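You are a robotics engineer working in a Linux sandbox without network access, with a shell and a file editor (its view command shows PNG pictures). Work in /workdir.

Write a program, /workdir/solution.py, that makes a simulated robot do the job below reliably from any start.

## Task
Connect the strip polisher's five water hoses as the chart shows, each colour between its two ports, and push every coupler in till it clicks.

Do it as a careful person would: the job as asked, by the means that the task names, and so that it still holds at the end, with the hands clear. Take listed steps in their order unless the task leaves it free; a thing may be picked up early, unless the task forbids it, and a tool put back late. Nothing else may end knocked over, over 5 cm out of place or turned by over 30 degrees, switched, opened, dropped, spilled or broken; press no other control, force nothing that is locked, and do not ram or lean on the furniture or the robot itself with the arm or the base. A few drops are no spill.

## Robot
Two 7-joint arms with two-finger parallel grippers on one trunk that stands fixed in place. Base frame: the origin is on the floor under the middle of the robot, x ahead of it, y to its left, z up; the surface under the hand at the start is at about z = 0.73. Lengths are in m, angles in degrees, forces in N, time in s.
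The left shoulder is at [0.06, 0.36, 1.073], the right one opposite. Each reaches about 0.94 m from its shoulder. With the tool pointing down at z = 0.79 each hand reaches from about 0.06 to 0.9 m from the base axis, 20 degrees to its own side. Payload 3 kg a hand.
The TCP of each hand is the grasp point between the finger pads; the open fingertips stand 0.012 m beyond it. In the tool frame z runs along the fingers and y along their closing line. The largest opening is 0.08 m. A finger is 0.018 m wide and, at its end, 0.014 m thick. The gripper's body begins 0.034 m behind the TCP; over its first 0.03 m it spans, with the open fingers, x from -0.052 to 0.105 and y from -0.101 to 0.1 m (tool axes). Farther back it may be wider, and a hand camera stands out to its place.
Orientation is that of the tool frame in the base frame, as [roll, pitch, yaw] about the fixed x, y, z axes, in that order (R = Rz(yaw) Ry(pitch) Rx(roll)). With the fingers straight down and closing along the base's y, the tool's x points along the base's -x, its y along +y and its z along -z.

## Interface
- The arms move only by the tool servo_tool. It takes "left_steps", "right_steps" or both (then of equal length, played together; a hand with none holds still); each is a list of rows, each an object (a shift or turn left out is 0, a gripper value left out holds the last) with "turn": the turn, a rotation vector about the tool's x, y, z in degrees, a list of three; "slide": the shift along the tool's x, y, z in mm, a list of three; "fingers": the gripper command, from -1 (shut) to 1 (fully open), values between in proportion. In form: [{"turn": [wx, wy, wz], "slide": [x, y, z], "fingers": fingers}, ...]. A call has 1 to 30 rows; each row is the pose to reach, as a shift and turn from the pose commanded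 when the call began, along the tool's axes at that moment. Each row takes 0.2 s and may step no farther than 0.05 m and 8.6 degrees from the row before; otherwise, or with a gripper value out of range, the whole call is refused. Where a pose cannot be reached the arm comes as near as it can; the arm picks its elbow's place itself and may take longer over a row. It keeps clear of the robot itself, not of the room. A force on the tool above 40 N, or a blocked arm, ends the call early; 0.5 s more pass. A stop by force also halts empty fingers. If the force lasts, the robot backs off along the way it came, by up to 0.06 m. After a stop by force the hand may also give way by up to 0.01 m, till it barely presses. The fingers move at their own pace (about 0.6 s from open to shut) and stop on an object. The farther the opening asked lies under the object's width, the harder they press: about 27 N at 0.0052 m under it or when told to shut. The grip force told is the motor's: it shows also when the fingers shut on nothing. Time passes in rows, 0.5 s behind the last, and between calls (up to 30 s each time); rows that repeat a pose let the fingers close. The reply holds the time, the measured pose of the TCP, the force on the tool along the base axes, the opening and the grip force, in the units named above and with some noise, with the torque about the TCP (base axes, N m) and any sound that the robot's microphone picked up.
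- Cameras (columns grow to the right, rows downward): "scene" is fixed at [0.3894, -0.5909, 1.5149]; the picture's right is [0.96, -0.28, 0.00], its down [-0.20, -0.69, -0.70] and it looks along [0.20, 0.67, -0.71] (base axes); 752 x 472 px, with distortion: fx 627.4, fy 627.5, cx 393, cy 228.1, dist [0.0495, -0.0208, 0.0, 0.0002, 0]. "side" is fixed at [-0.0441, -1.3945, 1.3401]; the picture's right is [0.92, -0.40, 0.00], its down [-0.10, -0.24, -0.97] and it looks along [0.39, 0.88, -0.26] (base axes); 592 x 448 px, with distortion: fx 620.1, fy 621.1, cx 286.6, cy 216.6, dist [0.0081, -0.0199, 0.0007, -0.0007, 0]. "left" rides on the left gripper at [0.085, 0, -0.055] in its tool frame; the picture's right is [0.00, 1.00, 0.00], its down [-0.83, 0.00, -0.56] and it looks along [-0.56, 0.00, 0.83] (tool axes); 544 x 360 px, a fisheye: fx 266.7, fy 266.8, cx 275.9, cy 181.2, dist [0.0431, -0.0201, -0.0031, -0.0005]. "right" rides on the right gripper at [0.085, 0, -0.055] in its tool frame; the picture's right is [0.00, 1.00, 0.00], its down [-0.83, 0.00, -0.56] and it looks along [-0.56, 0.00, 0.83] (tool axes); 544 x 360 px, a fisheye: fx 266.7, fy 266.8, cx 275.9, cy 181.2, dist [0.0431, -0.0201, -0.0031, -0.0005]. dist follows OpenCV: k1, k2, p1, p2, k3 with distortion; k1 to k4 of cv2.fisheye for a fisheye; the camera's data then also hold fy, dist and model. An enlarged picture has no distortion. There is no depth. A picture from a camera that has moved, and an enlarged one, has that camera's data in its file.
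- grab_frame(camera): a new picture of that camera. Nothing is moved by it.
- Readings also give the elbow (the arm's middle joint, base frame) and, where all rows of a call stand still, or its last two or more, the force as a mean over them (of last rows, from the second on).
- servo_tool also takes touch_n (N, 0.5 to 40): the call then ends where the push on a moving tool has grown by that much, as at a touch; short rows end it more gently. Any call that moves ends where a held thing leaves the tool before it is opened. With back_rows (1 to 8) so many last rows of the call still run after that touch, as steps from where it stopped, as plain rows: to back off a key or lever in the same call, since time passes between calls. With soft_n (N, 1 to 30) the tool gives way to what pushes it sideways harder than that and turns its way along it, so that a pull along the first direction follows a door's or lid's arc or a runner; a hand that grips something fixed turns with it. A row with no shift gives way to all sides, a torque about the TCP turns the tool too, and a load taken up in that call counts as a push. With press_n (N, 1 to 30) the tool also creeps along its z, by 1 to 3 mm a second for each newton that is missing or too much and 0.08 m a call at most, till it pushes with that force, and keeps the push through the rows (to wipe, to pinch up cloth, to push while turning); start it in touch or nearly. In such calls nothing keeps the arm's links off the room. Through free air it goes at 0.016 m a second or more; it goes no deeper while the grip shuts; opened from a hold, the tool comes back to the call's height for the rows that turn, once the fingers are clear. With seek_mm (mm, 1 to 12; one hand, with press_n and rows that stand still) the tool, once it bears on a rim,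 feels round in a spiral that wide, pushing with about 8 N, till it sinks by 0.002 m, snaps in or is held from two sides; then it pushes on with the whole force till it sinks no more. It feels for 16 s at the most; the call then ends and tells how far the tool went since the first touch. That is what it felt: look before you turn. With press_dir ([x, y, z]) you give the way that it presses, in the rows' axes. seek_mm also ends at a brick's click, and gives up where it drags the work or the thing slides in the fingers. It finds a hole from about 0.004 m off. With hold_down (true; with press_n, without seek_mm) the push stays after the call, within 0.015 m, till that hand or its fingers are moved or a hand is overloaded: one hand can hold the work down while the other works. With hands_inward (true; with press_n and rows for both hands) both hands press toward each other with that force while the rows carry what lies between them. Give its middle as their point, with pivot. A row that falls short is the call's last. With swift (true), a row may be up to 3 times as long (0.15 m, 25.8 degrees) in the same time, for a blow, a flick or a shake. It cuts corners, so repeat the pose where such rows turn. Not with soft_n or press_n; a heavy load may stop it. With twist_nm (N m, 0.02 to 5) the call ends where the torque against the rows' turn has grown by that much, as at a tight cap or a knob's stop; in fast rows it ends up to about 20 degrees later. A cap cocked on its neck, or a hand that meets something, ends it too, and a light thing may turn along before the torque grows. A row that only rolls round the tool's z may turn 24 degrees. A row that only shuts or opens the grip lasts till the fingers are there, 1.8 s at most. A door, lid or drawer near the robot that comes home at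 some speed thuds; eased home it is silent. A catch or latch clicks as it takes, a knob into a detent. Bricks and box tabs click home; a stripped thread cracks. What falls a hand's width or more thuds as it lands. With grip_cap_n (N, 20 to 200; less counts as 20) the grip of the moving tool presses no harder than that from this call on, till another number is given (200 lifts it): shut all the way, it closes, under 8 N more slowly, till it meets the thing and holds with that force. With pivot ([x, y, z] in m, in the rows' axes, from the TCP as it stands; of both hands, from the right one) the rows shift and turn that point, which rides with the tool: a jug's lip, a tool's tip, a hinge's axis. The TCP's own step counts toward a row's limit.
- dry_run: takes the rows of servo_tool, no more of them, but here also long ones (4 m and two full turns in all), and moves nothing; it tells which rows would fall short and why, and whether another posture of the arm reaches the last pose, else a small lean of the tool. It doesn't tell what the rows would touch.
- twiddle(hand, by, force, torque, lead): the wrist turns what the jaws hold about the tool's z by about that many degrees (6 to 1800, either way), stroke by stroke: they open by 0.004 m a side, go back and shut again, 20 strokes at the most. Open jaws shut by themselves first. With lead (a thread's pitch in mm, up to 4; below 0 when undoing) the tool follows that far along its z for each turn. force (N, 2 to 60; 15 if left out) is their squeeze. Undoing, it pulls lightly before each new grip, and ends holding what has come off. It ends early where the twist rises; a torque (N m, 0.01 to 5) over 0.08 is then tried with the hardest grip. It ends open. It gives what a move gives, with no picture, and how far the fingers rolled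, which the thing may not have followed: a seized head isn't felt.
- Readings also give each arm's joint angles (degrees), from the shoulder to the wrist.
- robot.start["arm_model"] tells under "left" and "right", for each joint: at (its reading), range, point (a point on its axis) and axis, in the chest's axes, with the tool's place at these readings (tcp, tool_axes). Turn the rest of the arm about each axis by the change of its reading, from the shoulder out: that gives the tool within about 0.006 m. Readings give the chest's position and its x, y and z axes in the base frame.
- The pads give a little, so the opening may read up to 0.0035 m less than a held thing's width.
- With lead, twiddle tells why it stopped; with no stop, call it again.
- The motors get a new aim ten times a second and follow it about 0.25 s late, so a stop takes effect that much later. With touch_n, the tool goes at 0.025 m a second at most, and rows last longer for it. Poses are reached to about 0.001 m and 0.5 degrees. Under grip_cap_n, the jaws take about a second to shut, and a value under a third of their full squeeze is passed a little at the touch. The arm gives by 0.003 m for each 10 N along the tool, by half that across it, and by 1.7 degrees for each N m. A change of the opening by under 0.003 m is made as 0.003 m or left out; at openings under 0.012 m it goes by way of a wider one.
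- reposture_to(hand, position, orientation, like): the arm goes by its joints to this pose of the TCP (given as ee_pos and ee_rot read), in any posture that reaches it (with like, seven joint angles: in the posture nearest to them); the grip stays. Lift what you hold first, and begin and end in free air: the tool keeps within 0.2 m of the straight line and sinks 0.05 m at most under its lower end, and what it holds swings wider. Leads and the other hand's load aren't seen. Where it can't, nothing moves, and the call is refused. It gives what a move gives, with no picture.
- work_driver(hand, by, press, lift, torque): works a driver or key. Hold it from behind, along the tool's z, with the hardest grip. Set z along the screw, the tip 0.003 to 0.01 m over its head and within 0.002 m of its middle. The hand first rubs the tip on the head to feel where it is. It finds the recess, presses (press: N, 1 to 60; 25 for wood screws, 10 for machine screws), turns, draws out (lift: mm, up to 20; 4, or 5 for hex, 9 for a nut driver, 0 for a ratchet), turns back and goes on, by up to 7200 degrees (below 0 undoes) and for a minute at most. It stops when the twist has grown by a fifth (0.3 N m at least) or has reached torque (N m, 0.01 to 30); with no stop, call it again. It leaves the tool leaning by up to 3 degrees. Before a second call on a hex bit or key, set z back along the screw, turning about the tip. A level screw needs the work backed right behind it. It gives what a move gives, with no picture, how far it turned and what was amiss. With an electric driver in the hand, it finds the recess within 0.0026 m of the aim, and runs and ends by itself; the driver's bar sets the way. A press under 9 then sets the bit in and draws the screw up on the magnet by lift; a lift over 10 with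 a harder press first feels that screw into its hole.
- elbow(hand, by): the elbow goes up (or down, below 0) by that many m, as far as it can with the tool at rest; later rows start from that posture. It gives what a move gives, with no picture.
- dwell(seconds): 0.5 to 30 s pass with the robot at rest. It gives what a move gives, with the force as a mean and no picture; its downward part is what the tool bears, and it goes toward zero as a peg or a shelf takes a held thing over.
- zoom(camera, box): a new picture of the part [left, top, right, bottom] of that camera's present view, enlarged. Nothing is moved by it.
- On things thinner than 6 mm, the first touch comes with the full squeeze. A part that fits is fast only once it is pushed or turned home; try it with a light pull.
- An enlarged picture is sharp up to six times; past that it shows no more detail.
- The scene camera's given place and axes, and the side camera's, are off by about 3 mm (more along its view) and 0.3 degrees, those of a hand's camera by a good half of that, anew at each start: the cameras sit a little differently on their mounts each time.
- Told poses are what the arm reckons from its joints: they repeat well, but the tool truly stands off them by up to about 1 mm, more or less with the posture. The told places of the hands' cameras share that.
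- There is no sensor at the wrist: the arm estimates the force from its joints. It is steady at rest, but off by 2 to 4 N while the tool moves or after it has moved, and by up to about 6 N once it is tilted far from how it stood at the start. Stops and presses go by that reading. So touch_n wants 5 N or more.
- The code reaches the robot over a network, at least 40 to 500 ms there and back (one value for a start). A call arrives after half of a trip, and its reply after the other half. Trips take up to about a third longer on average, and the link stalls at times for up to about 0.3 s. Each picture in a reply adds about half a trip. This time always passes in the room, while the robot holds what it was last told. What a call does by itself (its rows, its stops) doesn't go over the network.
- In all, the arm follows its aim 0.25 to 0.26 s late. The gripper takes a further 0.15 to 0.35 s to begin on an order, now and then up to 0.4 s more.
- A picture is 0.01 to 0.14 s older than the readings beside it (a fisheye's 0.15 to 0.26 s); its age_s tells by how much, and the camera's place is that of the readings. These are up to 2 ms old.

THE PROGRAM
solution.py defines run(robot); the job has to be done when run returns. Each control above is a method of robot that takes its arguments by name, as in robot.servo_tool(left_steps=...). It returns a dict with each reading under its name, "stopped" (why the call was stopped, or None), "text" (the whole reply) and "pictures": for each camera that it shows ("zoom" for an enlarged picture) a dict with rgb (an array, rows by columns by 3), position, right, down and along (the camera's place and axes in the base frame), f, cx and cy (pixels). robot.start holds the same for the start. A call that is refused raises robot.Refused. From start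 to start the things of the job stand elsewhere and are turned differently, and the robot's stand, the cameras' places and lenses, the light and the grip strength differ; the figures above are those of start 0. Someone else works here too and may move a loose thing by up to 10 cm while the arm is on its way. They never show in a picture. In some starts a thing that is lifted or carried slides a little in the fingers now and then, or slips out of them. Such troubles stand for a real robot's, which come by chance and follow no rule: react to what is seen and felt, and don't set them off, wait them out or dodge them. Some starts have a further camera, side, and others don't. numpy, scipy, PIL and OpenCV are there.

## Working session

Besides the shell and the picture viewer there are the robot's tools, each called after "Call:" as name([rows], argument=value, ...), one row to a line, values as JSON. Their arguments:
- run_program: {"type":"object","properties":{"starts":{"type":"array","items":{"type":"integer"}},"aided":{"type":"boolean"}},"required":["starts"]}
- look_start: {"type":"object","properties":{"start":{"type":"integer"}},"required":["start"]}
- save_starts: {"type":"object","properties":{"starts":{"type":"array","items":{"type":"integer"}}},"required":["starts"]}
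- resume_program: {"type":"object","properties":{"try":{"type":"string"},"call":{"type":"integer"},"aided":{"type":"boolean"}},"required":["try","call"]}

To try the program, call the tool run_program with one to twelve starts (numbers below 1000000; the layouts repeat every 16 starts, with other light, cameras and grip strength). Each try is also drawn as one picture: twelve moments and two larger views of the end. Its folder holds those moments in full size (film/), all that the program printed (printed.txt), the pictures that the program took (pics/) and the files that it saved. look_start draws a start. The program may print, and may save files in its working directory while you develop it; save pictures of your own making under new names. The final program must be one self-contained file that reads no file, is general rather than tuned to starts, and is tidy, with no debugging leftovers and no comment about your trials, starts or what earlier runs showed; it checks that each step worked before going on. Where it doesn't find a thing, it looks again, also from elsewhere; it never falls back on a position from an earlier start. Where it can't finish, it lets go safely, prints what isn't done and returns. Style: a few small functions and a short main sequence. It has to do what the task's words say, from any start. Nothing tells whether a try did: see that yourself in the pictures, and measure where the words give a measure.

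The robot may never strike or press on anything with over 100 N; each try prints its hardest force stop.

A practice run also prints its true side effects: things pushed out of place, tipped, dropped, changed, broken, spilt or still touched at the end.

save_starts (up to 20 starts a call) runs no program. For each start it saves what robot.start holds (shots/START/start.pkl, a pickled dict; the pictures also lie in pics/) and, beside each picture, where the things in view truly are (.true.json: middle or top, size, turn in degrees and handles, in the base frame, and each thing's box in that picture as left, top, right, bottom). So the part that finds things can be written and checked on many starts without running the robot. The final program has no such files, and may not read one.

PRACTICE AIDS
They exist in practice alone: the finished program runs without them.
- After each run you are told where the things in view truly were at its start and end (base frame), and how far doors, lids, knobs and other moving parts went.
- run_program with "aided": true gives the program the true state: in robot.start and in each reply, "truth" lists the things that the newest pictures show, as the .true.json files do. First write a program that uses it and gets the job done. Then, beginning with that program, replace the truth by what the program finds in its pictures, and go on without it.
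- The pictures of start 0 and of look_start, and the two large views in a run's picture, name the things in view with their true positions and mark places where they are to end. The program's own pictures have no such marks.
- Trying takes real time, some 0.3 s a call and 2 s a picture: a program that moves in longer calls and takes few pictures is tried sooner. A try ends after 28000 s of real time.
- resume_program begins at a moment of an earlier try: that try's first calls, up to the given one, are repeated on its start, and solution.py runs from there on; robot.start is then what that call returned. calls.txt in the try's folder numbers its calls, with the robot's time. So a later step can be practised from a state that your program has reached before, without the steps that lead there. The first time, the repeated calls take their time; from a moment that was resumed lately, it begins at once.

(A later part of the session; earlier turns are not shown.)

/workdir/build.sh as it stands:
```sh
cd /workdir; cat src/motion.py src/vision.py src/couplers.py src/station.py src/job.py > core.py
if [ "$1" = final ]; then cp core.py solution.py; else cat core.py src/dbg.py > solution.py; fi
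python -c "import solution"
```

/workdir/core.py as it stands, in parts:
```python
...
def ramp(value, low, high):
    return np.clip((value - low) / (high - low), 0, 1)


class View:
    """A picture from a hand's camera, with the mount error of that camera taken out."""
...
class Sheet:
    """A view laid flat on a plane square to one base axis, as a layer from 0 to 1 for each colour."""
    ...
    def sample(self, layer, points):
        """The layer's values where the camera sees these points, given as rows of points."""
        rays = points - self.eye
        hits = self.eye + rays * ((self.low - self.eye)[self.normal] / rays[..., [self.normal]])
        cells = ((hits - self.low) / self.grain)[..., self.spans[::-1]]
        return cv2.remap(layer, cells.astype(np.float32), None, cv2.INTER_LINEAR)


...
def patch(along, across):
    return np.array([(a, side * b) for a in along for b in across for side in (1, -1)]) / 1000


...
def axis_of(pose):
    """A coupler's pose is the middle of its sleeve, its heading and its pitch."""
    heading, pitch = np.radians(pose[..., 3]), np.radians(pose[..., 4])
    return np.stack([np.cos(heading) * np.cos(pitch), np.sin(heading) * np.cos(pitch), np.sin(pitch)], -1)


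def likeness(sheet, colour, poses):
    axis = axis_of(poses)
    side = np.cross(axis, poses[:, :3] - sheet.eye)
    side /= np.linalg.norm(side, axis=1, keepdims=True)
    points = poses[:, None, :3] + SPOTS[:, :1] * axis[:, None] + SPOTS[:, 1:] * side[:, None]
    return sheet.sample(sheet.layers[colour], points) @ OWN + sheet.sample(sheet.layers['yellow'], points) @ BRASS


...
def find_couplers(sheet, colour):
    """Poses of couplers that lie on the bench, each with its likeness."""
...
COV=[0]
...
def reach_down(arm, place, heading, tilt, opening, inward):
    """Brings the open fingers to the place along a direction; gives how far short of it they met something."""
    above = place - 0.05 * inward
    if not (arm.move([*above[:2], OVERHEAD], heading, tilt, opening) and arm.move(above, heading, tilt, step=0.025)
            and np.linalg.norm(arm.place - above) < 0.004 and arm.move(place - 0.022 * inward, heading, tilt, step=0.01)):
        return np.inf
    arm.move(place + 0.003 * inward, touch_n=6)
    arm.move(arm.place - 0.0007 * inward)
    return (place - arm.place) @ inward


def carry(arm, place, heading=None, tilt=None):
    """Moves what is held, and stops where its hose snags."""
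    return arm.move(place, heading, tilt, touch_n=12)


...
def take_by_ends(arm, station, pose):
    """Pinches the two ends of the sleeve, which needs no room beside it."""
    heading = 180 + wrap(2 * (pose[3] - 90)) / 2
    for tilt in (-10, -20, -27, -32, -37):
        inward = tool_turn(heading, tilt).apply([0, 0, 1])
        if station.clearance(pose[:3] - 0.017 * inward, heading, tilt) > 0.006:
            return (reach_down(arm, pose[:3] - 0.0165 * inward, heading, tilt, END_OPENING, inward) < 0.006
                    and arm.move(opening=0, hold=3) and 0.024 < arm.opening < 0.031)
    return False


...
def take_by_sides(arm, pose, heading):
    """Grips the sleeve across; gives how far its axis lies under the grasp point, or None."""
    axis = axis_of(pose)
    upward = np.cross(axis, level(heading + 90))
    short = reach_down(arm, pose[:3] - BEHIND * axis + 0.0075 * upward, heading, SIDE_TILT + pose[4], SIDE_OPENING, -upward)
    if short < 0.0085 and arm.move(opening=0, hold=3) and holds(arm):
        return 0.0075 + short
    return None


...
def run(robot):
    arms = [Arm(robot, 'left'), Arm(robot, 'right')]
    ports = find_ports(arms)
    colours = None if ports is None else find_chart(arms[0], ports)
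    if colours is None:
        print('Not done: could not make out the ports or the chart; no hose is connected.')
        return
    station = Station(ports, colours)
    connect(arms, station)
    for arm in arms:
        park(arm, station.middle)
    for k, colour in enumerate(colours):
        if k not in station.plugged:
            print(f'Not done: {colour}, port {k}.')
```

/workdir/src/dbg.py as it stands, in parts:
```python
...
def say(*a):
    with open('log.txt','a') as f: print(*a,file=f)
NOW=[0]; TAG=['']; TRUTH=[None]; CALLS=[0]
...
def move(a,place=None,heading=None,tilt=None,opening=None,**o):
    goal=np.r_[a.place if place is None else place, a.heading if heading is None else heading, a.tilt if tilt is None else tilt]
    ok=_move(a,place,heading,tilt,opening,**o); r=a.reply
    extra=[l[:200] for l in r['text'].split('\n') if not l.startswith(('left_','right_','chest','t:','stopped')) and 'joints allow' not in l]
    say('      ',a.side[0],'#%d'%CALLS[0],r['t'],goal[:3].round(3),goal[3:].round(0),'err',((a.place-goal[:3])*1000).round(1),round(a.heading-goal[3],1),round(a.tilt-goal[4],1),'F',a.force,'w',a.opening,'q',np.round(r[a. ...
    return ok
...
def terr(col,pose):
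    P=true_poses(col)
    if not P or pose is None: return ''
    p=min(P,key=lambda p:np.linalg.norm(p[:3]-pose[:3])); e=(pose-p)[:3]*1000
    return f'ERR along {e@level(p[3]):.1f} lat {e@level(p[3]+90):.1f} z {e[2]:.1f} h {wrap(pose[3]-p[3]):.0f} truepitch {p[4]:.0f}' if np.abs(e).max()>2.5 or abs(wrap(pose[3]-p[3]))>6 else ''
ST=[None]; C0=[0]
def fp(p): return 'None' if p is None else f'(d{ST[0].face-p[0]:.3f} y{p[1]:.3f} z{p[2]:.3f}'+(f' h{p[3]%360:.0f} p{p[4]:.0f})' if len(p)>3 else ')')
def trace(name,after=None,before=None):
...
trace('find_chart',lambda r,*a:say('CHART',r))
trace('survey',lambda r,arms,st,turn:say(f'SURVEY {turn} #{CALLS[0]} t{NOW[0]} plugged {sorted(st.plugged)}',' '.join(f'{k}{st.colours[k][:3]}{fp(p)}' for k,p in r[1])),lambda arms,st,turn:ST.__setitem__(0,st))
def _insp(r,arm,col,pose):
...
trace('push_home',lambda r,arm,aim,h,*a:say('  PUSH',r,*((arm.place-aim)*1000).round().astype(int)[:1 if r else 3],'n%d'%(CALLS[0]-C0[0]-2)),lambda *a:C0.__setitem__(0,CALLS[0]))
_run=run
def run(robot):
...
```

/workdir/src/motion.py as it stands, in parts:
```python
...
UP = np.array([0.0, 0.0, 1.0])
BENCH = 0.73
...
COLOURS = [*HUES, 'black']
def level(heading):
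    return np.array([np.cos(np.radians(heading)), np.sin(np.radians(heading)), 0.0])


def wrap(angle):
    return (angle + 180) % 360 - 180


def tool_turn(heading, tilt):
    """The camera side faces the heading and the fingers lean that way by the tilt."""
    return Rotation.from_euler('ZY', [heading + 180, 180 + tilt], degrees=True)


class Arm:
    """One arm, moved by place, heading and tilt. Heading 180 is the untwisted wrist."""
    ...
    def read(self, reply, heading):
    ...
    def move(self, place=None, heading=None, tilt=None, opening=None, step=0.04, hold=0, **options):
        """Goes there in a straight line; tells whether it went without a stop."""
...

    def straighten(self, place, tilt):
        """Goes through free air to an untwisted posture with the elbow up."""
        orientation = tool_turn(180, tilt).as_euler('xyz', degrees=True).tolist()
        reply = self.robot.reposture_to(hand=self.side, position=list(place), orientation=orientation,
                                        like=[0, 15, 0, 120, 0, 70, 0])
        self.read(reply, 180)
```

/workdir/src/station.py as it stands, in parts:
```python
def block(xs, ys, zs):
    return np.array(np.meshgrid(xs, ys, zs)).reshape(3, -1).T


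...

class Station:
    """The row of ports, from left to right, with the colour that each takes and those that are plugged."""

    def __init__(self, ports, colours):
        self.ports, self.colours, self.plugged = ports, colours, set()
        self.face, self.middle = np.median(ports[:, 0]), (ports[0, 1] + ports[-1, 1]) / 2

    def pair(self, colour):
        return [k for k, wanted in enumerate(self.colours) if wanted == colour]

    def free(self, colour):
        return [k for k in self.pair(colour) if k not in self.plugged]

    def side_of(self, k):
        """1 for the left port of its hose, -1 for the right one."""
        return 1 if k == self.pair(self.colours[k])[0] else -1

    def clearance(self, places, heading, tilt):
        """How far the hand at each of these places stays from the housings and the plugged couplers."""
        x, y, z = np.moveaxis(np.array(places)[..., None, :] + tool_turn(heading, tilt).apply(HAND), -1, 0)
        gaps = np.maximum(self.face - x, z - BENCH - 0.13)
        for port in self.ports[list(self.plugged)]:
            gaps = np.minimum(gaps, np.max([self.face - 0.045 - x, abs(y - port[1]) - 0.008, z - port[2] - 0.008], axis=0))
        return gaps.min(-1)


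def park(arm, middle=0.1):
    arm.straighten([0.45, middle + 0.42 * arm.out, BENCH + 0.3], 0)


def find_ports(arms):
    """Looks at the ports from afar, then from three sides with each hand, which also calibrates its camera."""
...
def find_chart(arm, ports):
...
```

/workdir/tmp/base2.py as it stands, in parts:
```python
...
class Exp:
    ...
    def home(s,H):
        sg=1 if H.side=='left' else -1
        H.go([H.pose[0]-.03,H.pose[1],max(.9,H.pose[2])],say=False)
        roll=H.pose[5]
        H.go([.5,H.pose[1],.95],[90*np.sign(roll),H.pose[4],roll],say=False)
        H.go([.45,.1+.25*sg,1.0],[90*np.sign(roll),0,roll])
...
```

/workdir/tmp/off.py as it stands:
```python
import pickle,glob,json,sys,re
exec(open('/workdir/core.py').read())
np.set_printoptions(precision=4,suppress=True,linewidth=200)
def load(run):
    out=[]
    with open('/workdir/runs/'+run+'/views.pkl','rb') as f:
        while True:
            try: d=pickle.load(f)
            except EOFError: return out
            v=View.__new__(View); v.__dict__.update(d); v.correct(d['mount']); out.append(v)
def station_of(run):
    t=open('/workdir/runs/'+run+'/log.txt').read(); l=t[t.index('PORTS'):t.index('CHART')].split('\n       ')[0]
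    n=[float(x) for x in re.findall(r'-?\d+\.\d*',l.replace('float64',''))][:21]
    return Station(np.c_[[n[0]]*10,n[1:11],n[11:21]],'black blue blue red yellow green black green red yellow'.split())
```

```bash
cd /workdir; grep -h -c LOST runs/01[012]_*/log.txt | tr '\n' ' '; grep -h 'LOST' runs/0*/log.txt | tr '\n' ' '; cp -r src old/src_012
python - <<'EOF'
import re
p='src/motion.py'; s=open(p).read()
s=s.replace('''    def straighten(self''','''    def rock(self, turn, pivot, **options):
        """Turns the tool about a point and back again; both are given along the base's axes."""
        rows = [{'turn': (share * self.turn.inv().apply(turn)).tolist()} for share in (0.3, 0.6, 1, 1, 1, 0.5, 0)]
        pivot = self.turn.inv().apply(pivot).tolist()
        self.read(self.robot.servo_tool(**{self.side + '_steps': rows}, pivot=pivot, **options), self.heading)

    def straighten(self''')
open(p,'w').write(s)

p='src/station.py'; s=open(p).read()
s=s.replace('''    def side_of(self, k):''','''    def mate(self, k):
        return sum(self.pair(self.colours[k])) - k

    def anchors(self, colour):
        return self.ports[[k for k in self.pair(colour) if k in self.plugged]]

    def side_of(self, k):''')
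s=s.replace('''    def clearance(self''','''    def shade(self, k, places):
        """Above 0 at places that the hose from port k hangs over or fences in."""
        near, far = self.ports[[k, self.mate(k)], 1]
        if self.mate(k) not in self.plugged and ORDER.index(self.mate(k)) > ORDER.index(k):
            far = np.clip(far, near - 0.08, near + 0.08)
        aside, out = places[..., 1] - (near + far) / 2, self.face - places[..., 0]
        loop = 1 - ((aside / (abs(near - far) / 2 + 0.04)) ** 4 + (out / 0.19) ** 4) ** 0.25
        return np.maximum(loop, np.minimum(1 - out / 0.07, 1 - abs(places[..., 1] - near) / 0.12))

    def clearance(self''')
s=s.replace('''

class Station''','''
# The order of the ports: the hoses that end up lowest come first.
ORDER = (8, 9, 1, 2, 4, 3, 0, 6, 7, 5)


class Station''')
open(p,'w').write(s)
EOF
cat > src/job.py <<'EOF'


SIDE_TILT, SIDE_OPENING, END_OPENING, HOSE_OPENING = 35, 0.024, 0.036, 0.022
FOOTPRINT = patch(np.linspace(-14, 6, 6), np.linspace(14, 26, 5))
RESTING, CARRY, OVERHEAD = BENCH + 0.008, BENCH + 0.08, BENCH + 0.18
DEPTH, BEHIND, ROUNDS = 0.29, 0.007, 36


def lookout(arm, station):
    return np.array([station.face - 0.135, station.middle + 0.19 * arm.out, BENCH + 0.25])


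def survey(arms, station, turn):
    """Looks over the bench with both hands; gives the sheets and the loose couplers' poses by port."""
    sheets, loose = [], {}
    for arm in arms:
        arm.move(lookout(arm, station) + [0, 0.03 * np.sin(2 * turn), 0], 180, 15, SIDE_OPENING, hold=3)
        middle = station.middle + 0.18 * arm.out
        sheets.append(Sheet(View(arm), [station.face - DEPTH - 0.03, middle - 0.27, RESTING],
                            [station.face - 0.005, middle + 0.27, RESTING], 0.001))
    for colour in COLOURS:
        free, poses = station.free(colour), []
        fits = [fit for sheet in sheets if free for fit in find_couplers(sheet, colour)]
        for pose, score in sorted(fits, key=lambda fit: -fit[1]):
            on_bench = station.face - pose[0] < DEPTH - 0.005
            if score > 0.75 and on_bench and all(np.linalg.norm(pose[:3] - other[:3]) > 0.025 for other in poses):
                poses.append(pose)
        poses = poses[:len(free)]
        leftness = [pose[1] + 0.2 * axis_of(pose)[1] for pose in poses]
        divide = np.mean(leftness if len(poses) == 2 else station.ports[station.pair(colour), 1])
        loose.update({free[0] if left > divide else free[-1]: pose for left, pose in zip(leftness, poses)})
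    return sheets, loose


def inspect(arm, colour, pose):
    """Looks closely from two sides; gives the coupler's pose, or None, and whether another hose hangs over it."""
    sheets, middle = [], np.r_[pose[:2], RESTING]
    for side in (1, -1):
        arm.move(np.r_[(middle + 0.045 * side * level(pose[3] % 180 + 90))[:2], OVERHEAD], 180, 10, SIDE_OPENING, hold=3)
        sheets.append(Sheet(View(arm, [176, 45, 376, 245]), middle - [0.07, 0.07, 0], middle + [0.07, 0.07, 0], 0.0005))
    fits = [fit_coupler(sheets, colour, pose + [0, 0, up, flip, 0], [0.004, 0.004, 0.005, 6, 8])
            for up in (-0.012, 0, 0.015) for flip in (0, 180)]
    pose, score = max(fits, key=lambda fit: fit[1])
    pose[4] *= ramp(abs(pose[2] - RESTING), 0.001, 0.005)
    return (pose if score > 0.9 else None), cover(sheets, colour, pose) > 25


def cover(sheets, colour, pose):
    """How much of another hose hangs in the air where the fingers would come down."""
    room = block(np.linspace(-0.025, 0.008, 12), np.linspace(-0.019, 0.019, 14), np.linspace(0.01, 0.05, 11))
    points = (pose[:3] + room @ [level(pose[3]), level(pose[3] + 90), UP])[None]
    return max((np.minimum(*(sheet.sample(sheet.layers[other], points) for sheet in sheets)) > 0.6).sum()
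               for other in COLOURS if other != colour)


def clutter(sheets, places, heading, colours, margin):
    """How much of the hoses lies where the fingers come down beside each of these places."""
    points = places[:, None] + margin * FOOTPRINT @ [level(heading), level(heading + 90)]
    return np.max([sheet.sample(sheet.layers[colour], points) for sheet in sheets for colour in colours], axis=0).mean(-1)


def room_for(station, places, heading):
    return station.clearance(places - BEHIND * level(heading) + 0.008 * UP, heading, SIDE_TILT)


def free_spot(station, sheets, k, pose, tries):
    """The nearest place where the coupler for port k can wait and be taken by its sides, without straining its hose."""
    colour = station.colours[k]
    spots = block(station.face - np.arange(0.08, DEPTH - 0.04, 0.004), pose[1] + np.arange(-0.12, 0.121, 0.004), [RESTING])
    others, way = [other for other in COLOURS if other != colour], spots - pose[:3]
    cost = np.linalg.norm(way, axis=1) + 0.7 * np.maximum(-way @ level(pose[3]), 0)
    cost += 0.25 * sum(clutter(sheets, spots, pose[3], others, margin) for margin in (0.4, 1.0, 1.4))
    aloft = [other for other in others if len(station.anchors(other))]
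    cost += 0.25 * sum(clutter(sheets, spots + 0.025 * UP, pose[3], aloft, margin) for margin in (0.4, 1.0, 1.4) if aloft)
    ahead = [j for j in station.plugged | set(ORDER[:ORDER.index(k)]) if station.colours[j] != colour]
    cost += 0.3 * np.max([ramp(station.shade(j, spots), -0.1, 0.1) for j in ahead] + [0 * cost], axis=0)
    limits = [0.022 + 0.005 * min(tries, 4) - room_for(station, spots, pose[3]), abs(spots[:, 1] - station.middle) - 0.38,
              0.02 + 0.01 * min(tries, 5) - np.linalg.norm(way, axis=1)]
    for port in station.anchors(colour):
        limits.append(np.linalg.norm(spots - port, axis=1) - np.linalg.norm(pose[:3] - port) - 0.005)
    return spots[np.argmin(cost + 10 * np.maximum(limits, 0).sum(0))]


def find_stretches(sheets, station, colour):
    """Places and headings where the hose lies alone on the bench, with room for the hand."""
    found, others = [np.zeros((0, 4))], [other for other in COLOURS if other != colour]
    core, flanks = patch(np.linspace(-18, 18, 7), (1,)), patch(np.linspace(-12, 12, 5), (8, 11))
    for sheet in sheets:
        layer = sheet.layers[colour]
        places = sheet.points[::2, ::2][layer[::2, ::2] > 0.7]
        places = places[(station.face - places[:, 0] < DEPTH - 0.02) & (abs(places[:, 1] - station.middle) < 0.36)
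                        & (abs(places[:, 1] - sheet.eye[1]) < 0.23)]
        for heading in range(90, 270, 10) if len(places) else ():
            inner, outer = (sheet.sample(layer, places[:, None] + part @ [level(heading), level(heading + 90)]).mean(1)
                            for part in (core, flanks))
            good = (inner > 0.8) & (outer < 0.1) & (clutter([sheet], places, heading, others, 0.8) < 0.06)
            good &= station.clearance(places + 0.005 * UP, heading, 0) > 0.004
            for port in station.anchors(colour):
                good &= np.linalg.norm(places - port, axis=1) > 0.16
            found.append(np.c_[places[good], np.full(good.sum(), heading)])
    return np.concatenate(found)


def reach_down(arm, place, heading, tilt, opening, inward):
    """Brings the open fingers to the place along a direction; gives how far short of it they met something."""
    above = place - 0.05 * inward
    if not (arm.move([*above[:2], OVERHEAD], heading, tilt, opening) and arm.move(above, heading, tilt, step=0.025)
            and np.linalg.norm(arm.place - above) < 0.004 and arm.move(place - 0.022 * inward, heading, tilt, step=0.01)):
        return np.inf
    arm.move(place + 0.003 * inward, step=0.002, touch_n=6)
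    arm.move(arm.place - 0.0007 * inward)
    return (place - arm.place) @ inward


def carry(arm, place, heading=None, tilt=None):
    """Moves what is held, and stops where its hose snags."""
    return arm.move(place, heading, tilt, touch_n=12)


def set_down(arm, height):
    arm.move([*arm.place[:2], height - 0.002], step=0.003, touch_n=6)


def let_go(arm, opening):
    arm.move(opening=opening, hold=2)
    arm.move(arm.place - arm.turn.apply([0, 0, 0.025]) + 0.03 * UP, step=0.02)


def holds(arm):
    return 0.0125 < arm.opening < 0.0175


def take_by_sides(arm, pose, heading):
    """Grips the sleeve across; gives how far its axis lies under the grasp point, or None."""
    axis = axis_of(pose)
    upward = np.cross(axis, level(heading + 90))
    short = reach_down(arm, pose[:3] - BEHIND * axis + 0.0075 * upward, heading, SIDE_TILT + pose[4], SIDE_OPENING, -upward)
    if short < 0.0085 and arm.move(opening=0, hold=3) and holds(arm):
        return 0.0075 + short
    let_go(arm, SIDE_OPENING)
    return None


def take_by_ends(arm, station, pose):
    """Pinches the two ends of the sleeve, which needs no room beside it."""
    heading = 180 + wrap(2 * (pose[3] - 90)) / 2
    for tilt in (-10, -20, -27, -32, -37):
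        inward = tool_turn(heading, tilt).apply([0, 0, 1])
        if station.clearance(pose[:3] - 0.017 * inward, heading, tilt) > 0.006:
            if (reach_down(arm, pose[:3] - 0.0165 * inward, heading, tilt, END_OPENING, inward) < 0.006
                    and arm.move(opening=0, hold=3) and 0.024 < arm.opening < 0.031):
                return True
            let_go(arm, END_OPENING)
            break
    return False


def take_by_hose(arm, place, heading):
    if (reach_down(arm, [*place[:2], BENCH + 0.0125] * np.ones(3), heading, 0, HOSE_OPENING, -UP) < 0.006
            and arm.move(opening=0, hold=3) and 0.003 < arm.opening < 0.01):
        return True
    let_go(arm, HOSE_OPENING)
    return False


def drag(arm, way, lift, heading=None):
    """Moves what is pinched a little above the bench, sets it down and lets go."""
    goal = arm.place + way
    if carry(arm, arm.place + 0.1 * way + lift * UP):
        carry(arm, goal + lift * UP, heading)
    set_down(arm, goal[2])
    let_go(arm, arm.opening + 0.013)


def fetch(arm, station, sheets, k, pose, covered, tries):
    """Moves the coupler for port k to a free spot, by whichever grip takes."""
    way = free_spot(station, sheets, k, pose, tries) - pose[:3]
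    if (not covered or tries % 3 == 1) and take_by_ends(arm, station, pose):
        return drag(arm, way, 0.012 if covered else 0.025)
    stretches = find_stretches(sheets, station, station.colours[k])
    gaps = np.linalg.norm(stretches[:, :3] - pose[:3] + 0.04 * axis_of(pose), axis=1)
    if len(gaps) and gaps.min() < 0.08 + 0.05 * tries:
        *place, heading = stretches[gaps.argmin()]
        way = leashed(station, k, place, place + way * [1, 1, 0] - 0.3 * gaps.min() * axis_of(pose)) - place
        if take_by_hose(arm, place, heading):
            return drag(arm, way, 0.012)
    if room_for(station, pose[:3], pose[3]) > 0.005 and take_by_sides(arm, pose, grip_heading(station, k, pose)):
        drag(arm, way, 0.008)


def leashed(station, k, place, goal):
    """The goal, kept on the bench and no farther from the hose's plugged end than the place is."""
    goal = np.r_[max(goal[0], station.face - DEPTH + 0.05), goal[1], place[2]]
    for port in station.anchors(station.colours[k]):
        goal[:2] = port[:2] + (goal - port)[:2] * min(1, np.linalg.norm((place - port)[:2]) / np.linalg.norm((goal - port)[:2]))
    return goal


def haul(arm, station, k, stretch):
    """Pinches a hose whose free end is hidden or hangs over the edge, and swings that end out onto the open bench."""
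    place, side, port = stretch[:3], station.side_of(k), station.ports[station.mate(k)]
    away = stretch[3] + (180 if level(stretch[3]) @ (place - port) < 0 else 0)
    radius = 0.9 * np.linalg.norm((place - port)[:2])
    out = min(0.22, 0.7 * radius)
    goal = np.r_[station.face - out, port[1] + side * np.sqrt(radius ** 2 - out ** 2), place[2]]
    if take_by_hose(arm, place, stretch[3]):
        turn = np.clip(wrap(180 - 85 * side - away), -85, 85)
        drag(arm, goal - place, 0.08 if station.face - place[0] > 0.23 else 0.015, stretch[3] + turn)


def push_home(arm, aim):
    """Feels the held coupler into the port that lies ahead of the aim and rocks it in; tells whether it clicked."""
    clicks = arm.heard.count('snap')
    arm.move(aim + [-0.018, 0, 0], touch_n=6)
    for seek, pitch in ((8, 5), (12, 8)):
        for turn in (None, [0, -pitch, 0], [0, pitch, 0], [0, 0, 4], [0, 0, -4]):
            if arm.heard.count('snap') == clicks and holds(arm):
                press = {'press_n': 25, 'press_dir': arm.turn.inv().apply([1, 0, 0]).tolist()}
                arm.rock(turn, [0.026, 0, -0.008], **press) if turn else arm.move(seek_mm=seek, **press)
    arm.move(arm.place + np.clip(arm.force * [0.0003, 0.0001, 0.0001], -0.008, 0.001))
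    return arm.heard.count('snap') > clicks


def grip_heading(station, k, pose):
    """The coupler's heading, counted so that the wrist untwists its hose on the way to the port."""
    side = station.side_of(k)
    return 180 - 180 * side + side * ((side * pose[3] + 60) % 360 - 60)


def plug(arm, station, k, pose, spot):
    """Carries a coupler to port k and pushes it home, or else lays it at the spot; tells whether it was lifted."""
    port, heading, final = station.ports[k], grip_heading(station, k, pose), 180 - 180 * station.side_of(k)
    front, sideways = np.array([station.face - 0.125, port[1], CARRY]), np.clip(heading, final - 80, final + 80)
    depth = take_by_sides(arm, pose, heading)
    if depth is None:
        return False
    lifted = carry(arm, [*(arm.place + 0.1 * (front - arm.place))[:2], CARRY - 0.01])
    if lifted and carry(arm, front, sideways, SIDE_TILT) and carry(arm, front + [0.05, 0, 0], final):
        aim = port + depth * UP
        if carry(arm, aim + [-0.05, 0, 0], final, SIDE_TILT) and holds(arm) and push_home(arm, aim):
            station.plugged.add(k)
        elif holds(arm):
            arm.move([front[0] + 0.05, *arm.place[1:]], step=0.01)
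            carry(arm, front, sideways)
    if k not in station.plugged and holds(arm):
        carry(arm, spot + 0.045 * UP, heading)
        set_down(arm, spot[2] + 0.008)
    let_go(arm, SIDE_OPENING + 0.002)
    return lifted


def withdraw(arm, station):
    arm.move([*arm.place[:2], OVERHEAD])
    arm.move([station.face - 0.17, arm.place[1], OVERHEAD + 0.02], np.clip(arm.heading, 90, 270))
    arm.straighten(lookout(arm, station), 15)


def work_on(arm, station, sheets, k, pose, tries, aside):
    """Plugs the coupler if it can be taken by its sides; else, or if it is only to go aside, moves it to a free spot."""
    pose, covered = inspect(arm, station.colours[k], pose)
    if pose is not None and not aside and room_for(station, pose[:3], pose[3]) > 0.005 and (not covered or tries % 5 == 4):
        if plug(arm, station, k, pose, free_spot(station, sheets, k, pose, tries)):
            return True
        arm.move([*arm.place[:2], OVERHEAD])
        pose, covered = inspect(arm, station.colours[k], pose)
    if pose is not None:
        fetch(arm, station, sheets, k, pose, covered, tries)
    return pose is not None


def handiest(arms, station, places):
    """The arm that reaches these places more easily; the other one is parked."""
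    arm, idle = sorted(arms, key=lambda arm: max(np.hypot(x - 0.06, y - 0.36 * arm.out) for x, y, _ in places))
    park(idle, station.middle)
    return arm


def seated(arms, station):
    """Looks down on the plugged couplers; gives those that sit home."""
    scores = {}
    for arm, idle in (arms, arms[::-1]):
        park(idle, station.middle)
        while (ports := [k for k in sorted(station.plugged - set(scores)) if arm.out < 0 or k < 7]):
            ports = [k for k in ports if station.ports[ports[0], 1] - station.ports[k, 1] < 0.12]
            middle = station.ports[ports].mean(0)
            arm.move([station.face - 0.01, middle[1], OVERHEAD + 0.02], 180, 10, SIDE_OPENING, hold=3)
            sheet = Sheet(View(arm, [166, 30, 386, 250]), middle - [0.08, 0.09, 0], middle + [0.02, 0.09, 0], 0.0005)
            for k in ports:
                poses = np.array([[*(station.ports[k] - [back, 0, 0]), 0, 0] for back in np.arange(0.011, 0.03, 0.0005)])
                scores[k] = likeness(sheet, station.colours[k], poses).max()
        arm.move([station.face - 0.12, arm.place[1], OVERHEAD + 0.05])
    return {k for k, score in scores.items() if score > 0.45}


def next_step(arms, station, turn, tries):
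    """Looks over the bench and does one thing toward the next port: clears its way, frees its coupler or plugs it."""
    sheets, loose = survey(arms, station, turn)
    due = [k for k in ORDER if k not in station.plugged and (k in loose or station.mate(k) in station.plugged)]
    if not due:
        return
    k = min(due, key=lambda k: ORDER.index(k) + 1.5 * max(tries[k] - 3, 0))
    in_way = [j for j, pose in loose.items() if station.colours[j] != station.colours[k] and tries[k, j] < 2
              and ORDER.index(j) > ORDER.index(k) and station.shade(k, pose[:3]) > 0]
    if in_way and k in loose:
        j = min(in_way, key=lambda j: loose[j][0])
        arm = handiest(arms, station, [loose[j][:3]])
        work_on(arm, station, sheets, j, loose[j], tries[k, j], True)
        tries[k, j] += 1
        return withdraw(arm, station)
    tries[k] += 1
    if k in loose:
        pose = loose[k]
        arm = handiest(arms, station, [pose[:3], pose[:3] - 0.15 * level(pose[3]), station.ports[k] - [0.17, 0, 0]])
        found = work_on(arm, station, sheets, k, pose, tries[k] - 1, False)
        withdraw(arm, station)
        if found:
            return
    tries[k, 'unseen'] += 1
    stretches = find_stretches(sheets, station, station.colours[k])
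    if tries[k, 'unseen'] % 2 == 0 and station.mate(k) in station.plugged and len(stretches):
        stretch = max(stretches, key=lambda stretch: np.linalg.norm(stretch[:3] - station.ports[station.mate(k)]))
        arm = handiest(arms, station, [stretch[:3]])
        haul(arm, station, k, stretch)
        withdraw(arm, station)


def connect(arms, station):
    """Works till all couplers are seen to sit home, and looks at them again whenever one is heard to pop out."""
    tries, pops = Counter(), 0
    for turn in range(ROUNDS):
        next_step(arms, station, turn, tries)
        heard = sum(arm.heard.count('pop') for arm in arms)
        if len(station.plugged) == len(station.ports) or heard > pops:
            station.plugged, pops = seated(arms, station), heard
        if len(station.plugged) == len(station.ports):
            return


def run(robot):
    arms = [Arm(robot, 'left'), Arm(robot, 'right')]
    ports = find_ports(arms)
    colours = None if ports is None else find_chart(arms[0], ports)
    if colours is None:
        print('Not done: could not make out the ports or the chart; no hose is connected.')
        return
    station = Station(ports, colours)
    connect(arms, station)
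    for arm in arms:
        park(arm, station.middle)
    for k, colour in enumerate(colours):
        if k not in station.plugged:
            print(f'Not done: {colour}, port {k}.')
EOF
sed -i '1i from collections import Counter\n' src/motion.py
python - <<'EOF'
p='/workdir/src/dbg.py'; s=open(p).read()
a=s.index("trace('survey'"); b=s.index('_run=run')
s=s[:a]+'''trace('survey',lambda r,arms,st,turn:say(f'SURVEY {turn} #{CALLS[0]} t{NOW[0]} plugged {sorted(st.plugged)}',' '.join(f'{k}{st.colours[k][:3]}{fp(p)}' for k,p in r[1].items())),lambda arms,st,turn:ST.__setitem__(0,st))
SC=[0]; COV=[0]
def _fit(r,*a): SC[0]=max(SC[0],r[1])
_fc=fit_coupler
def fit_coupler(*a):
    r=_fc(*a); SC[0]=max(SC[0],r[1]); return r
trace('cover',lambda r,*a:COV.__setitem__(0,r))
def _insp(r,arm,col,pose):
    r,cov=r
    say('  I',arm.side[0],col,fp(r) if r is not None else 'NONE at'+fp(pose),f's{SC[0]:.2f}' if SC[0]<1.1 else '','' if r is None else f'r{room_for(ST[0],r[:3],r[3])*1000:.0f}'+(f' COV{COV[0]}' if cov else ''),terr(col,r))
trace('inspect',_insp,lambda *a:SC.__setitem__(0,0))
trace('seated',lambda r,arms,st:say('  SEAT out',sorted(st.plugged-r)))
trace('carry',lambda r,arm,*a:r or say('  SNAG' if arm.opening>.003 else '  LOST',fp(arm.place)))
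trace('work_on',None,lambda arm,st,sh,k,pose,tries,aside:aside and say('  ASIDE'))
trace('drag',None,lambda arm,way,*a:say('  D',f'{-way[0]*1000:.0f},{way[1]*1000:.0f}'))
trace('haul',None,lambda arm,st,k,pose:say('  HAUL',st.colours[k]))
trace('take_by_hose',lambda r,arm,p,h:say('  HOSE',fp(np.r_[p[:3],h,0]),'' if r else 'no'))
trace('take_by_ends',lambda r,arm,st,p:r or say('  ENDS no'))
trace('take_by_sides',lambda r,arm,pose,h:say('  SIDES',round(r*1000) if r else 'no'))
trace('push_home',lambda r,arm,aim,*a:say('  PUSH',r,*((arm.place-aim)*1000).round().astype(int)[:1 if r else 3],'n%d'%(CALLS[0]-C0[0]-2)),lambda *a:C0.__setitem__(0,CALLS[0]))
_rock=Arm.rock
def rock(a,turn,*b,**o):
    _rock(a,turn,*b,**o); say('       rock',turn,a.place,a.force,a.opening,a.reply['stopped'])
Arm.rock=rock
'''+s[b:]
open(p,'w').write(s)
EOF
cat > cl.sh <<'EOF'
for r in "$@"; do printf "== $r"; grep -v '^       \|^PORTS\|^CHART' /workdir/runs/$r/log.txt | sed -E 's/^(SURVEY [0-9]+) #.*/\1/; s/ p-?[01]\)/)/g; s/ z0\.7(3[5-9]|4[01])//g; s/([ dy(])0\./\1/g; s/([dyz])(-?)0\./\1\2/g; s/True/ok/g; s/^  I [lr] / /; s/ r[0-9]{2,3}//; s/PUSH ok -(1[7-9]|2[0-3]) n/OK/; s/SIDES /S/; s/yellow/yel/; s/black/blk/; s/green/grn/; s/[()]//g' | awk '{ if ($1=="SURVEY") printf "\n%s",$2; else printf " %s",$0 } END {print ""}' | sed -E 's/ +/ /g' | cut -c1-260; done
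EOF
sh build.sh
cat > tmp/t8.py <<'EOF'
exec(open('/workdir/tmp/off.py').read())
import time
run='012_start5'; st=station_of(run); V=[v for v in load(run) if v.tag=='survey']
ims=[]
for rd,pl in ((0,[]),(15,[0,1,2,3,4,6,8,9]),(21,[0,1,2,3,6,8,9])):
    st.plugged=set(pl); sheets=[]
    for v in V[2*rd:2*rd+2]:
        m=st.middle+.18*(1 if v.side=='left' else -1)
        sheets.append(Sheet(v,[st.face-.32,m-.27,RESTING],[st.face-.005,m+.27,RESTING],.001))
    g=.0013
    X,Y=np.meshgrid(np.arange(st.face+.03,st.face-.36,-g),np.arange(st.middle+.44,st.middle-.44,-g),indexing='ij'); P=np.dstack([X,Y,X*0+.74])
    a,b=V[2*rd:2*rd+2]; im=np.clip(np.where((Y>st.middle)[...,None],a.colours(P)/a.grey,b.colours(P)/b.grey)*140,0,255).astype(np.uint8)[:,:,::-1].copy()
    for c in COLOURS:
        t=time.time(); S=find_stretches(sheets,st,c); print(rd,c,len(S),round(time.time()-t,2),end='; ')
        for p in S: cv2.circle(im,(int((st.middle+.44-p[1])/g),int((st.face+.03-p[0])/g)),1,(255,0,255),-1)
    ims.append(im)
ims.append(im*0)
cv2.imwrite('tmp/a.png',np.vstack([np.hstack(ims[:2]),np.hstack(ims[2:])]))
EOF
python tmp/t8.py
```

```text
0 0 0 0 0 0 0 0 0 0 0 0 0 0 0 red 1029 1.26; 0 yellow 821 0.93; 0 green 226 0.44; 0 blue 0 0.47; 0 black 934 0.69; 15 red 134 0.64; 15 yellow 73 0.73; 15 green 118 0.23; 15 blue 0 0.36; 15 black 228 0.56; 21 red 43 1.36; 21 yellow 369 1.66; 21 green 79 0.21; 21 blue 0 0.29; 21 black 150 0.47; 
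```

View /workdir/tmp/a.png

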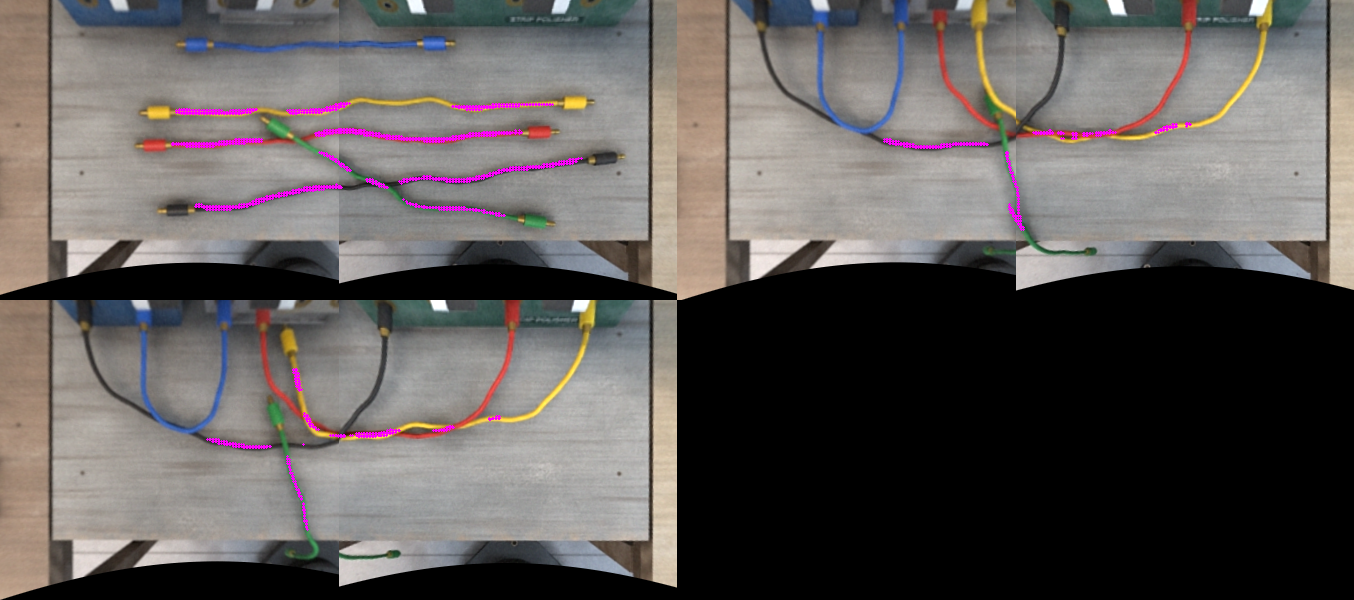

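```bash
cd /workdir; python - <<'EOF'
p='src/job.py'; s=open(p).read()
s=s.replace("""            good = (inner > 0.8) & (outer < 0.1) & (clutter([sheet], places, heading, others, 0.8) < 0.06)
""","""            crowd = sum(clutter([sheet], places, turn, others, margin) for turn in (heading, heading + 180) for margin in (0.45, 0.9))
            good = (inner > 0.8) & (outer < 0.1) & (crowd < 0.15)
""")
open(p,'w').write(s)
EOF
sh build.sh; python tmp/t8.py
```

```text
0 red 986 2.66; 0 yellow 810 3.98; 0 green 151 1.09; 0 blue 0 1.27; 0 black 931 2.27; 15 red 41 2.1; 15 yellow 47 2.29; 15 green 111 0.54; 15 blue 0 0.99; 15 black 228 1.72; 21 red 7 1.88; 21 yellow 141 3.18; 21 green 81 0.62; 21 blue 0 0.91; 21 black 152 1.68; 
```

Call:
run_program(starts=[1,4,5,7,9,11])

```text
start 1: the program ran to its end; ended at 1137 s after 572 calls; force stops 0; side effects: none; picture: runs/014_start1/film.png
truly, at the start (base frame, m): blue hose middle [0.659, 0.238, 0.734]; blue coupler middle [0.664, 0.395, 0.738], turned -5.0 degrees; blue coupler middle [0.653, 0.081, 0.738], turned -4.0 degrees; yellow hose middle [0.672, 0.151, 0.734]; yellow coupler middle [0.699, 0.423, 0.738], turned -13.0 degrees; yellow coupler middle [0.643, -0.119, 0.738], turned -12.0 degrees; red hose middle [0.588, 0.086, 0.734]; red coupler middle [0.6, 0.338, 0.738], turned -7.0 degrees; red coupler middle [0.577, -0.166, 0.738], turned -3.0 degrees; black hose middle [0.609, 0.172, 0.736]; black coupler middle [0.65, 0.45, 0.738], turned -3.0 degrees; black coupler middle [0.547, -0.103, 0.738], turned 170.0 degrees; green hose middle [0.537, -0.036, 0.734]; green coupler middle [0.553, 0.146, 0.738], turned -6.0 degrees; green coupler middle [0.522, -0.218, 0.738], turned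 -8.0 degrees
truly, at the end (base frame, m): blue hose middle [0.631, 0.342, 0.774]; blue coupler middle [0.716, 0.386, 0.782], turned -80.0 degrees; blue coupler middle [0.716, 0.296, 0.782], turned -89.0 degrees; yellow hose middle [0.615, 0.022, 0.753]; yellow coupler middle [0.716, 0.208, 0.782], turned -52.0 degrees; yellow coupler middle [0.716, -0.164, 0.782], turned -158.0 degrees; red hose middle [0.615, 0.086, 0.763]; red coupler middle [0.716, 0.252, 0.782], turned -84.0 degrees; red coupler middle [0.716, -0.079, 0.782], turned -160.0 degrees; black hose middle [0.611, 0.26, 0.753]; black coupler middle [0.716, 0.454, 0.782], turned 91.0 degrees; black coupler middle [0.716, 0.068, 0.772], turned 90.0 degrees; green hose middle [0.624, 0.082, 0.772]; green coupler middle [0.716, 0.164, 0.782], turned -96.0 degrees; green coupler middle [0.716, 0.005, 0.782], turned -145.0 degrees; slotted rail middle [0.483, 0.72, 0.742], turned -89.0 degrees
END 1137.3 10

start 4: the program ran to its end; ended at 1410 s after 652 calls; force stops 4, the hardest at 40 N; side effects: none; picture: runs/014_start4/film.png
truly, at the start (base frame, m): blue hose middle [0.627, 0.218, 0.734]; blue coupler middle [0.639, 0.375, 0.738], turned -6.0 degrees; blue coupler middle [0.619, 0.06, 0.738], turned -3.0 degrees; yellow hose middle [0.595, 0.128, 0.734]; yellow coupler middle [0.599, 0.4, 0.738], turned -6.0 degrees; yellow coupler middle [0.588, -0.145, 0.738], turned -4.0 degrees; red hose middle [0.485, 0.065, 0.734]; red coupler middle [0.537, 0.312, 0.738], turned -6.0 degrees; red coupler middle [0.435, -0.182, 0.738], turned 0.0 degrees; black hose middle [0.519, 0.062, 0.737]; black coupler middle [0.478, 0.341, 0.738], turned -167.0 degrees; black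 coupler middle [0.552, -0.219, 0.738], turned 6.0 degrees; green hose middle [0.443, 0.0, 0.736]; green coupler middle [0.416, 0.18, 0.738], turned -175.0 degrees; green coupler middle [0.509, -0.168, 0.738], turned 27.0 degrees
truly, at the end (base frame, m): blue hose middle [0.582, 0.343, 0.774]; blue coupler middle [0.666, 0.387, 0.782], turned -61.0 degrees; blue coupler middle [0.666, 0.296, 0.782], turned -81.0 degrees; yellow hose middle [0.564, 0.022, 0.753]; yellow coupler middle [0.666, 0.208, 0.782], turned -12.0 degrees; yellow coupler middle [0.666, -0.164, 0.782], turned -171.0 degrees; red hose middle [0.59, 0.084, 0.764]; red coupler middle [0.666, 0.252, 0.781], turned -68.0 degrees; red coupler middle [0.666, -0.08, 0.782], turned -156.0 degrees; black hose middle [0.56, 0.277, 0.768]; black coupler middle [0.666, 0.454, 0.782], turned -89.0 degrees; black coupler middle [0.666, 0.068, 0.772], turned -90.0 degrees; green hose middle [0.581, 0.081, 0.761]; green coupler middle [0.666, 0.164, 0.782], turned -90.0 degrees; green coupler middle [0.666, 0.005, 0.782], turned -146.0 degrees; slotted rail middle [0.433, 0.72, 0.742], turned -89.0 degrees
END 1409.4 10

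start 5: the program ran to its end; ended at 1119 s after 494 calls; force stops 1, the hardest at 40 N; side effects: none; picture: runs/014_start5/film.png
truly, at the start (base frame, m): blue hose middle [0.653, 0.276, 0.734]; blue coupler middle [0.652, 0.433, 0.738], turned -7.0 degrees; blue coupler middle [0.653, 0.118, 0.738], turned -6.0 degrees; yellow hose middle [0.571, 0.209, 0.734]; yellow coupler middle [0.563, 0.481, 0.738], turned -5.0 degrees; yellow coupler middle [0.576, -0.063, 0.738], turned -4.0 degrees; red hose middle [0.529, 0.235, 0.734]; red coupler middle [0.52, 0.487, 0.738], turned -1.0 degrees; red coupler middle [0.537, -0.018, 0.738], turned 0.0 degrees; black hose middle [0.468, 0.177, 0.734]; black coupler middle [0.435, 0.457, 0.738], turned -1.0 degrees; black coupler middle [0.503, -0.104, 0.738], turned 5.0 degrees; green hose middle [0.464, 0.163, 0.737]; green coupler middle [0.544, 0.326, 0.739], turned -129.0 degrees; green coupler middle [0.42, -0.012, 0.738], turned 2.0 degrees
truly, at the end (base frame, m): blue hose middle [0.581, 0.443, 0.776]; blue coupler middle [0.666, 0.487, 0.782], turned -91.0 degrees; blue coupler middle [0.666, 0.396, 0.782], turned -90.0 degrees; yellow hose middle [0.565, 0.123, 0.753]; yellow coupler middle [0.666, 0.308, 0.782], turned -45.0 degrees; yellow coupler middle [0.666, -0.065, 0.782], turned -132.0 degrees; red hose middle [0.567, 0.188, 0.764]; red coupler middle [0.666, 0.352, 0.782], turned -63.0 degrees; red coupler middle [0.666, 0.021, 0.782], turned -155.0 degrees; black hose middle [0.556, 0.361, 0.761]; black coupler middle [0.666, 0.554, 0.782], turned 4.0 degrees; black coupler middle [0.666, 0.169, 0.772], turned -90.0 degrees; green hose middle [0.575, 0.182,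 0.765]; green coupler middle [0.666, 0.264, 0.782], turned 90.0 degrees; green coupler middle [0.666, 0.105, 0.782], turned 92.0 degrees; slotted rail middle [0.433, 0.82, 0.742], turned -89.0 degrees
END 1118.9 10

start 7: the program ran to its end; ended at 1862 s after 893 calls; force stops 0; side effects: none; picture: runs/014_start7/film.png
truly, at the start (base frame, m): blue hose middle [0.749, 0.239, 0.734]; blue coupler middle [0.753, 0.397, 0.738], turned -8.0 degrees; blue coupler middle [0.744, 0.082, 0.738], turned -8.0 degrees; yellow hose middle [0.711, 0.162, 0.734]; yellow coupler middle [0.713, 0.434, 0.738], turned -7.0 degrees; yellow coupler middle [0.706, -0.111, 0.738], turned -7.0 degrees; red hose middle [0.644, 0.056, 0.734]; red coupler middle [0.637, 0.308, 0.738], turned 3.0 degrees; red coupler middle [0.648, -0.197, 0.738], turned 6.0 degrees; black hose middle [0.596, 0.065, 0.735]; black coupler middle [0.595, 0.347, 0.738], turned 1.0 degrees; black coupler middle [0.61, -0.218, 0.738], turned 12.0 degrees; green hose middle [0.582, 0.208, 0.735]; green coupler middle [0.547, 0.386, 0.738], turned 17.0 degrees; green coupler middle [0.588, 0.026, 0.739], turned -109.0 degrees
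truly, at the end (base frame, m): blue hose middle [0.679, 0.344, 0.771]; blue coupler middle [0.763, 0.385, 0.781], turned 29.0 degrees; blue coupler middle [0.766, 0.297, 0.782], turned -117.0 degrees; yellow hose middle [0.663, 0.022, 0.756]; yellow coupler middle [0.766, 0.208, 0.782], turned 4.0 degrees; yellow coupler middle [0.766, -0.165, 0.782], turned 168.0 degrees; red hose middle [0.668, 0.085, 0.754]; red coupler middle [0.766, 0.252, 0.782], turned -74.0 degrees; red coupler middle [0.766, -0.08, 0.782], turned -127.0 degrees; black hose middle [0.656, 0.267, 0.755]; black coupler middle [0.766, 0.454, 0.782], turned -2.0 degrees; black coupler middle [0.766, 0.068, 0.772], turned -113.0 degrees; green hose middle [0.712, 0.216, 0.734]; green coupler middle [0.631, 0.379, 0.738], turned 33.0 degrees; green coupler middle [0.768, 0.043, 0.738], turned 11.0 degrees; slotted rail middle [0.533, 0.72, 0.742], turned -89.0 degrees
Not done: green, port 5.
Not done: green, port 7.
END 1862.0 8

start 9: the program ran to its end; ended at 879 s after 448 calls; force stops 1, the hardest at 40 N; side effects: none; picture: runs/014_start9/film.png
truly, at the start (base frame, m): blue hose middle [0.679, 0.161, 0.738]; blue coupler middle [0.714, 0.315, 0.738], turned 169.0 degrees; blue coupler middle [0.647, 0.007, 0.738], turned -15.0 degrees; yellow hose middle [0.667, 0.121, 0.734]; yellow coupler middle [0.692, 0.391, 0.738], turned -14.0 degrees; yellow coupler middle [0.645, -0.149, 0.738], turned -12.0 degrees; red hose middle [0.591, 0.07, 0.734]; red coupler middle [0.582, 0.322, 0.738], turned -1.0 degrees; red coupler middle [0.597, -0.183, 0.738], turned 0.0 degrees; black hose middle [0.505, 0.111, 0.734]; black coupler middle [0.478, 0.392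, 0.738], turned 0.0 degrees; black coupler middle [0.532, -0.17, 0.738], turned 1.0 degrees; green hose middle [0.481, 0.074, 0.734]; green coupler middle [0.469, 0.256, 0.738], turned -1.0 degrees; green coupler middle [0.495, -0.108, 0.738], turned -2.0 degrees
truly, at the end (base frame, m): blue hose middle [0.632, 0.341, 0.778]; blue coupler middle [0.716, 0.386, 0.782], turned 90.0 degrees; blue coupler middle [0.716, 0.296, 0.782], turned 90.0 degrees; yellow hose middle [0.615, 0.023, 0.753]; yellow coupler middle [0.716, 0.208, 0.782], turned -6.0 degrees; yellow coupler middle [0.716, -0.164, 0.782], turned 154.0 degrees; red hose middle [0.616, 0.086, 0.759]; red coupler middle [0.716, 0.252, 0.782], turned 46.0 degrees; red coupler middle [0.716, -0.079, 0.782], turned 121.0 degrees; black hose middle [0.607, 0.258, 0.756]; black coupler middle [0.716, 0.454, 0.782], turned -63.0 degrees; black coupler middle [0.716, 0.068, 0.772], turned -76.0 degrees; green hose middle [0.624, 0.082, 0.771]; green coupler middle [0.716, 0.164, 0.782], turned -90.0 degrees; green coupler middle [0.716, 0.005, 0.782], turned -102.0 degrees; slotted rail middle [0.483, 0.72, 0.742], turned -89.0 degrees
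END 878.5 10

start 11: the program ran to its end; ended at 1339 s after 610 calls; force stops 0; side effects: none; picture: runs/014_start11/film.png
truly, at the start (base frame, m): blue hose middle [0.626, 0.121, 0.734]; blue coupler middle [0.623, 0.278, 0.738], turned -2.0 degrees; blue coupler middle [0.619, -0.036, 0.738], turned -7.0 degrees; yellow hose middle [0.652, 0.082, 0.734]; yellow coupler middle [0.653, 0.355, 0.738], turned -1.0 degrees; yellow coupler middle [0.645, -0.19, 0.738], turned -3.0 degrees; red hose middle [0.557, 0.162, 0.734]; red coupler middle [0.567, 0.415, 0.738], turned -5.0 degrees; red coupler middle [0.546, -0.09, 0.738], turned -4.0 degrees; black hose middle [0.457, 0.091, 0.734]; black coupler middle [0.484, 0.372, 0.738], turned -10.0 degrees; black coupler middle [0.428, -0.19, 0.738], turned -9.0 degrees; green hose middle [0.464, 0.163, 0.736]; green coupler middle [0.447, 0.343, 0.738], turned 46.0 degrees; green coupler middle [0.527, -0.005, 0.738], turned -55.0 degrees
truly, at the end (base frame, m): blue hose middle [0.58, 0.34, 0.778]; blue coupler middle [0.666, 0.387, 0.782], turned -92.0 degrees; blue coupler middle [0.666, 0.296, 0.782], turned -90.0 degrees; yellow hose middle [0.565, 0.023, 0.753]; yellow coupler middle [0.666, 0.208, 0.782], turned -78.0 degrees; yellow coupler middle [0.666, -0.165, 0.782], turned -146.0 degrees; red hose middle [0.566, 0.085, 0.759]; red coupler middle [0.666, 0.252, 0.782], turned -87.0 degrees; red coupler middle [0.666, -0.08, 0.782], turned -157.0 degrees; black hose middle [0.557, 0.259, 0.756]; black coupler middle [0.666, 0.454, 0.782], turned 7.0 degrees; black coupler middle [0.666, 0.068, 0.772], turned -66.0 degrees; green hose middle [0.574, 0.081, 0.772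]; green coupler middle [0.666, 0.164, 0.782], turned -114.0 degrees; green coupler middle [0.666, 0.005, 0.782], turned -112.0 degrees; slotted rail middle [0.433, 0.72, 0.742], turned -89.0 degrees
END 1338.8 10
```

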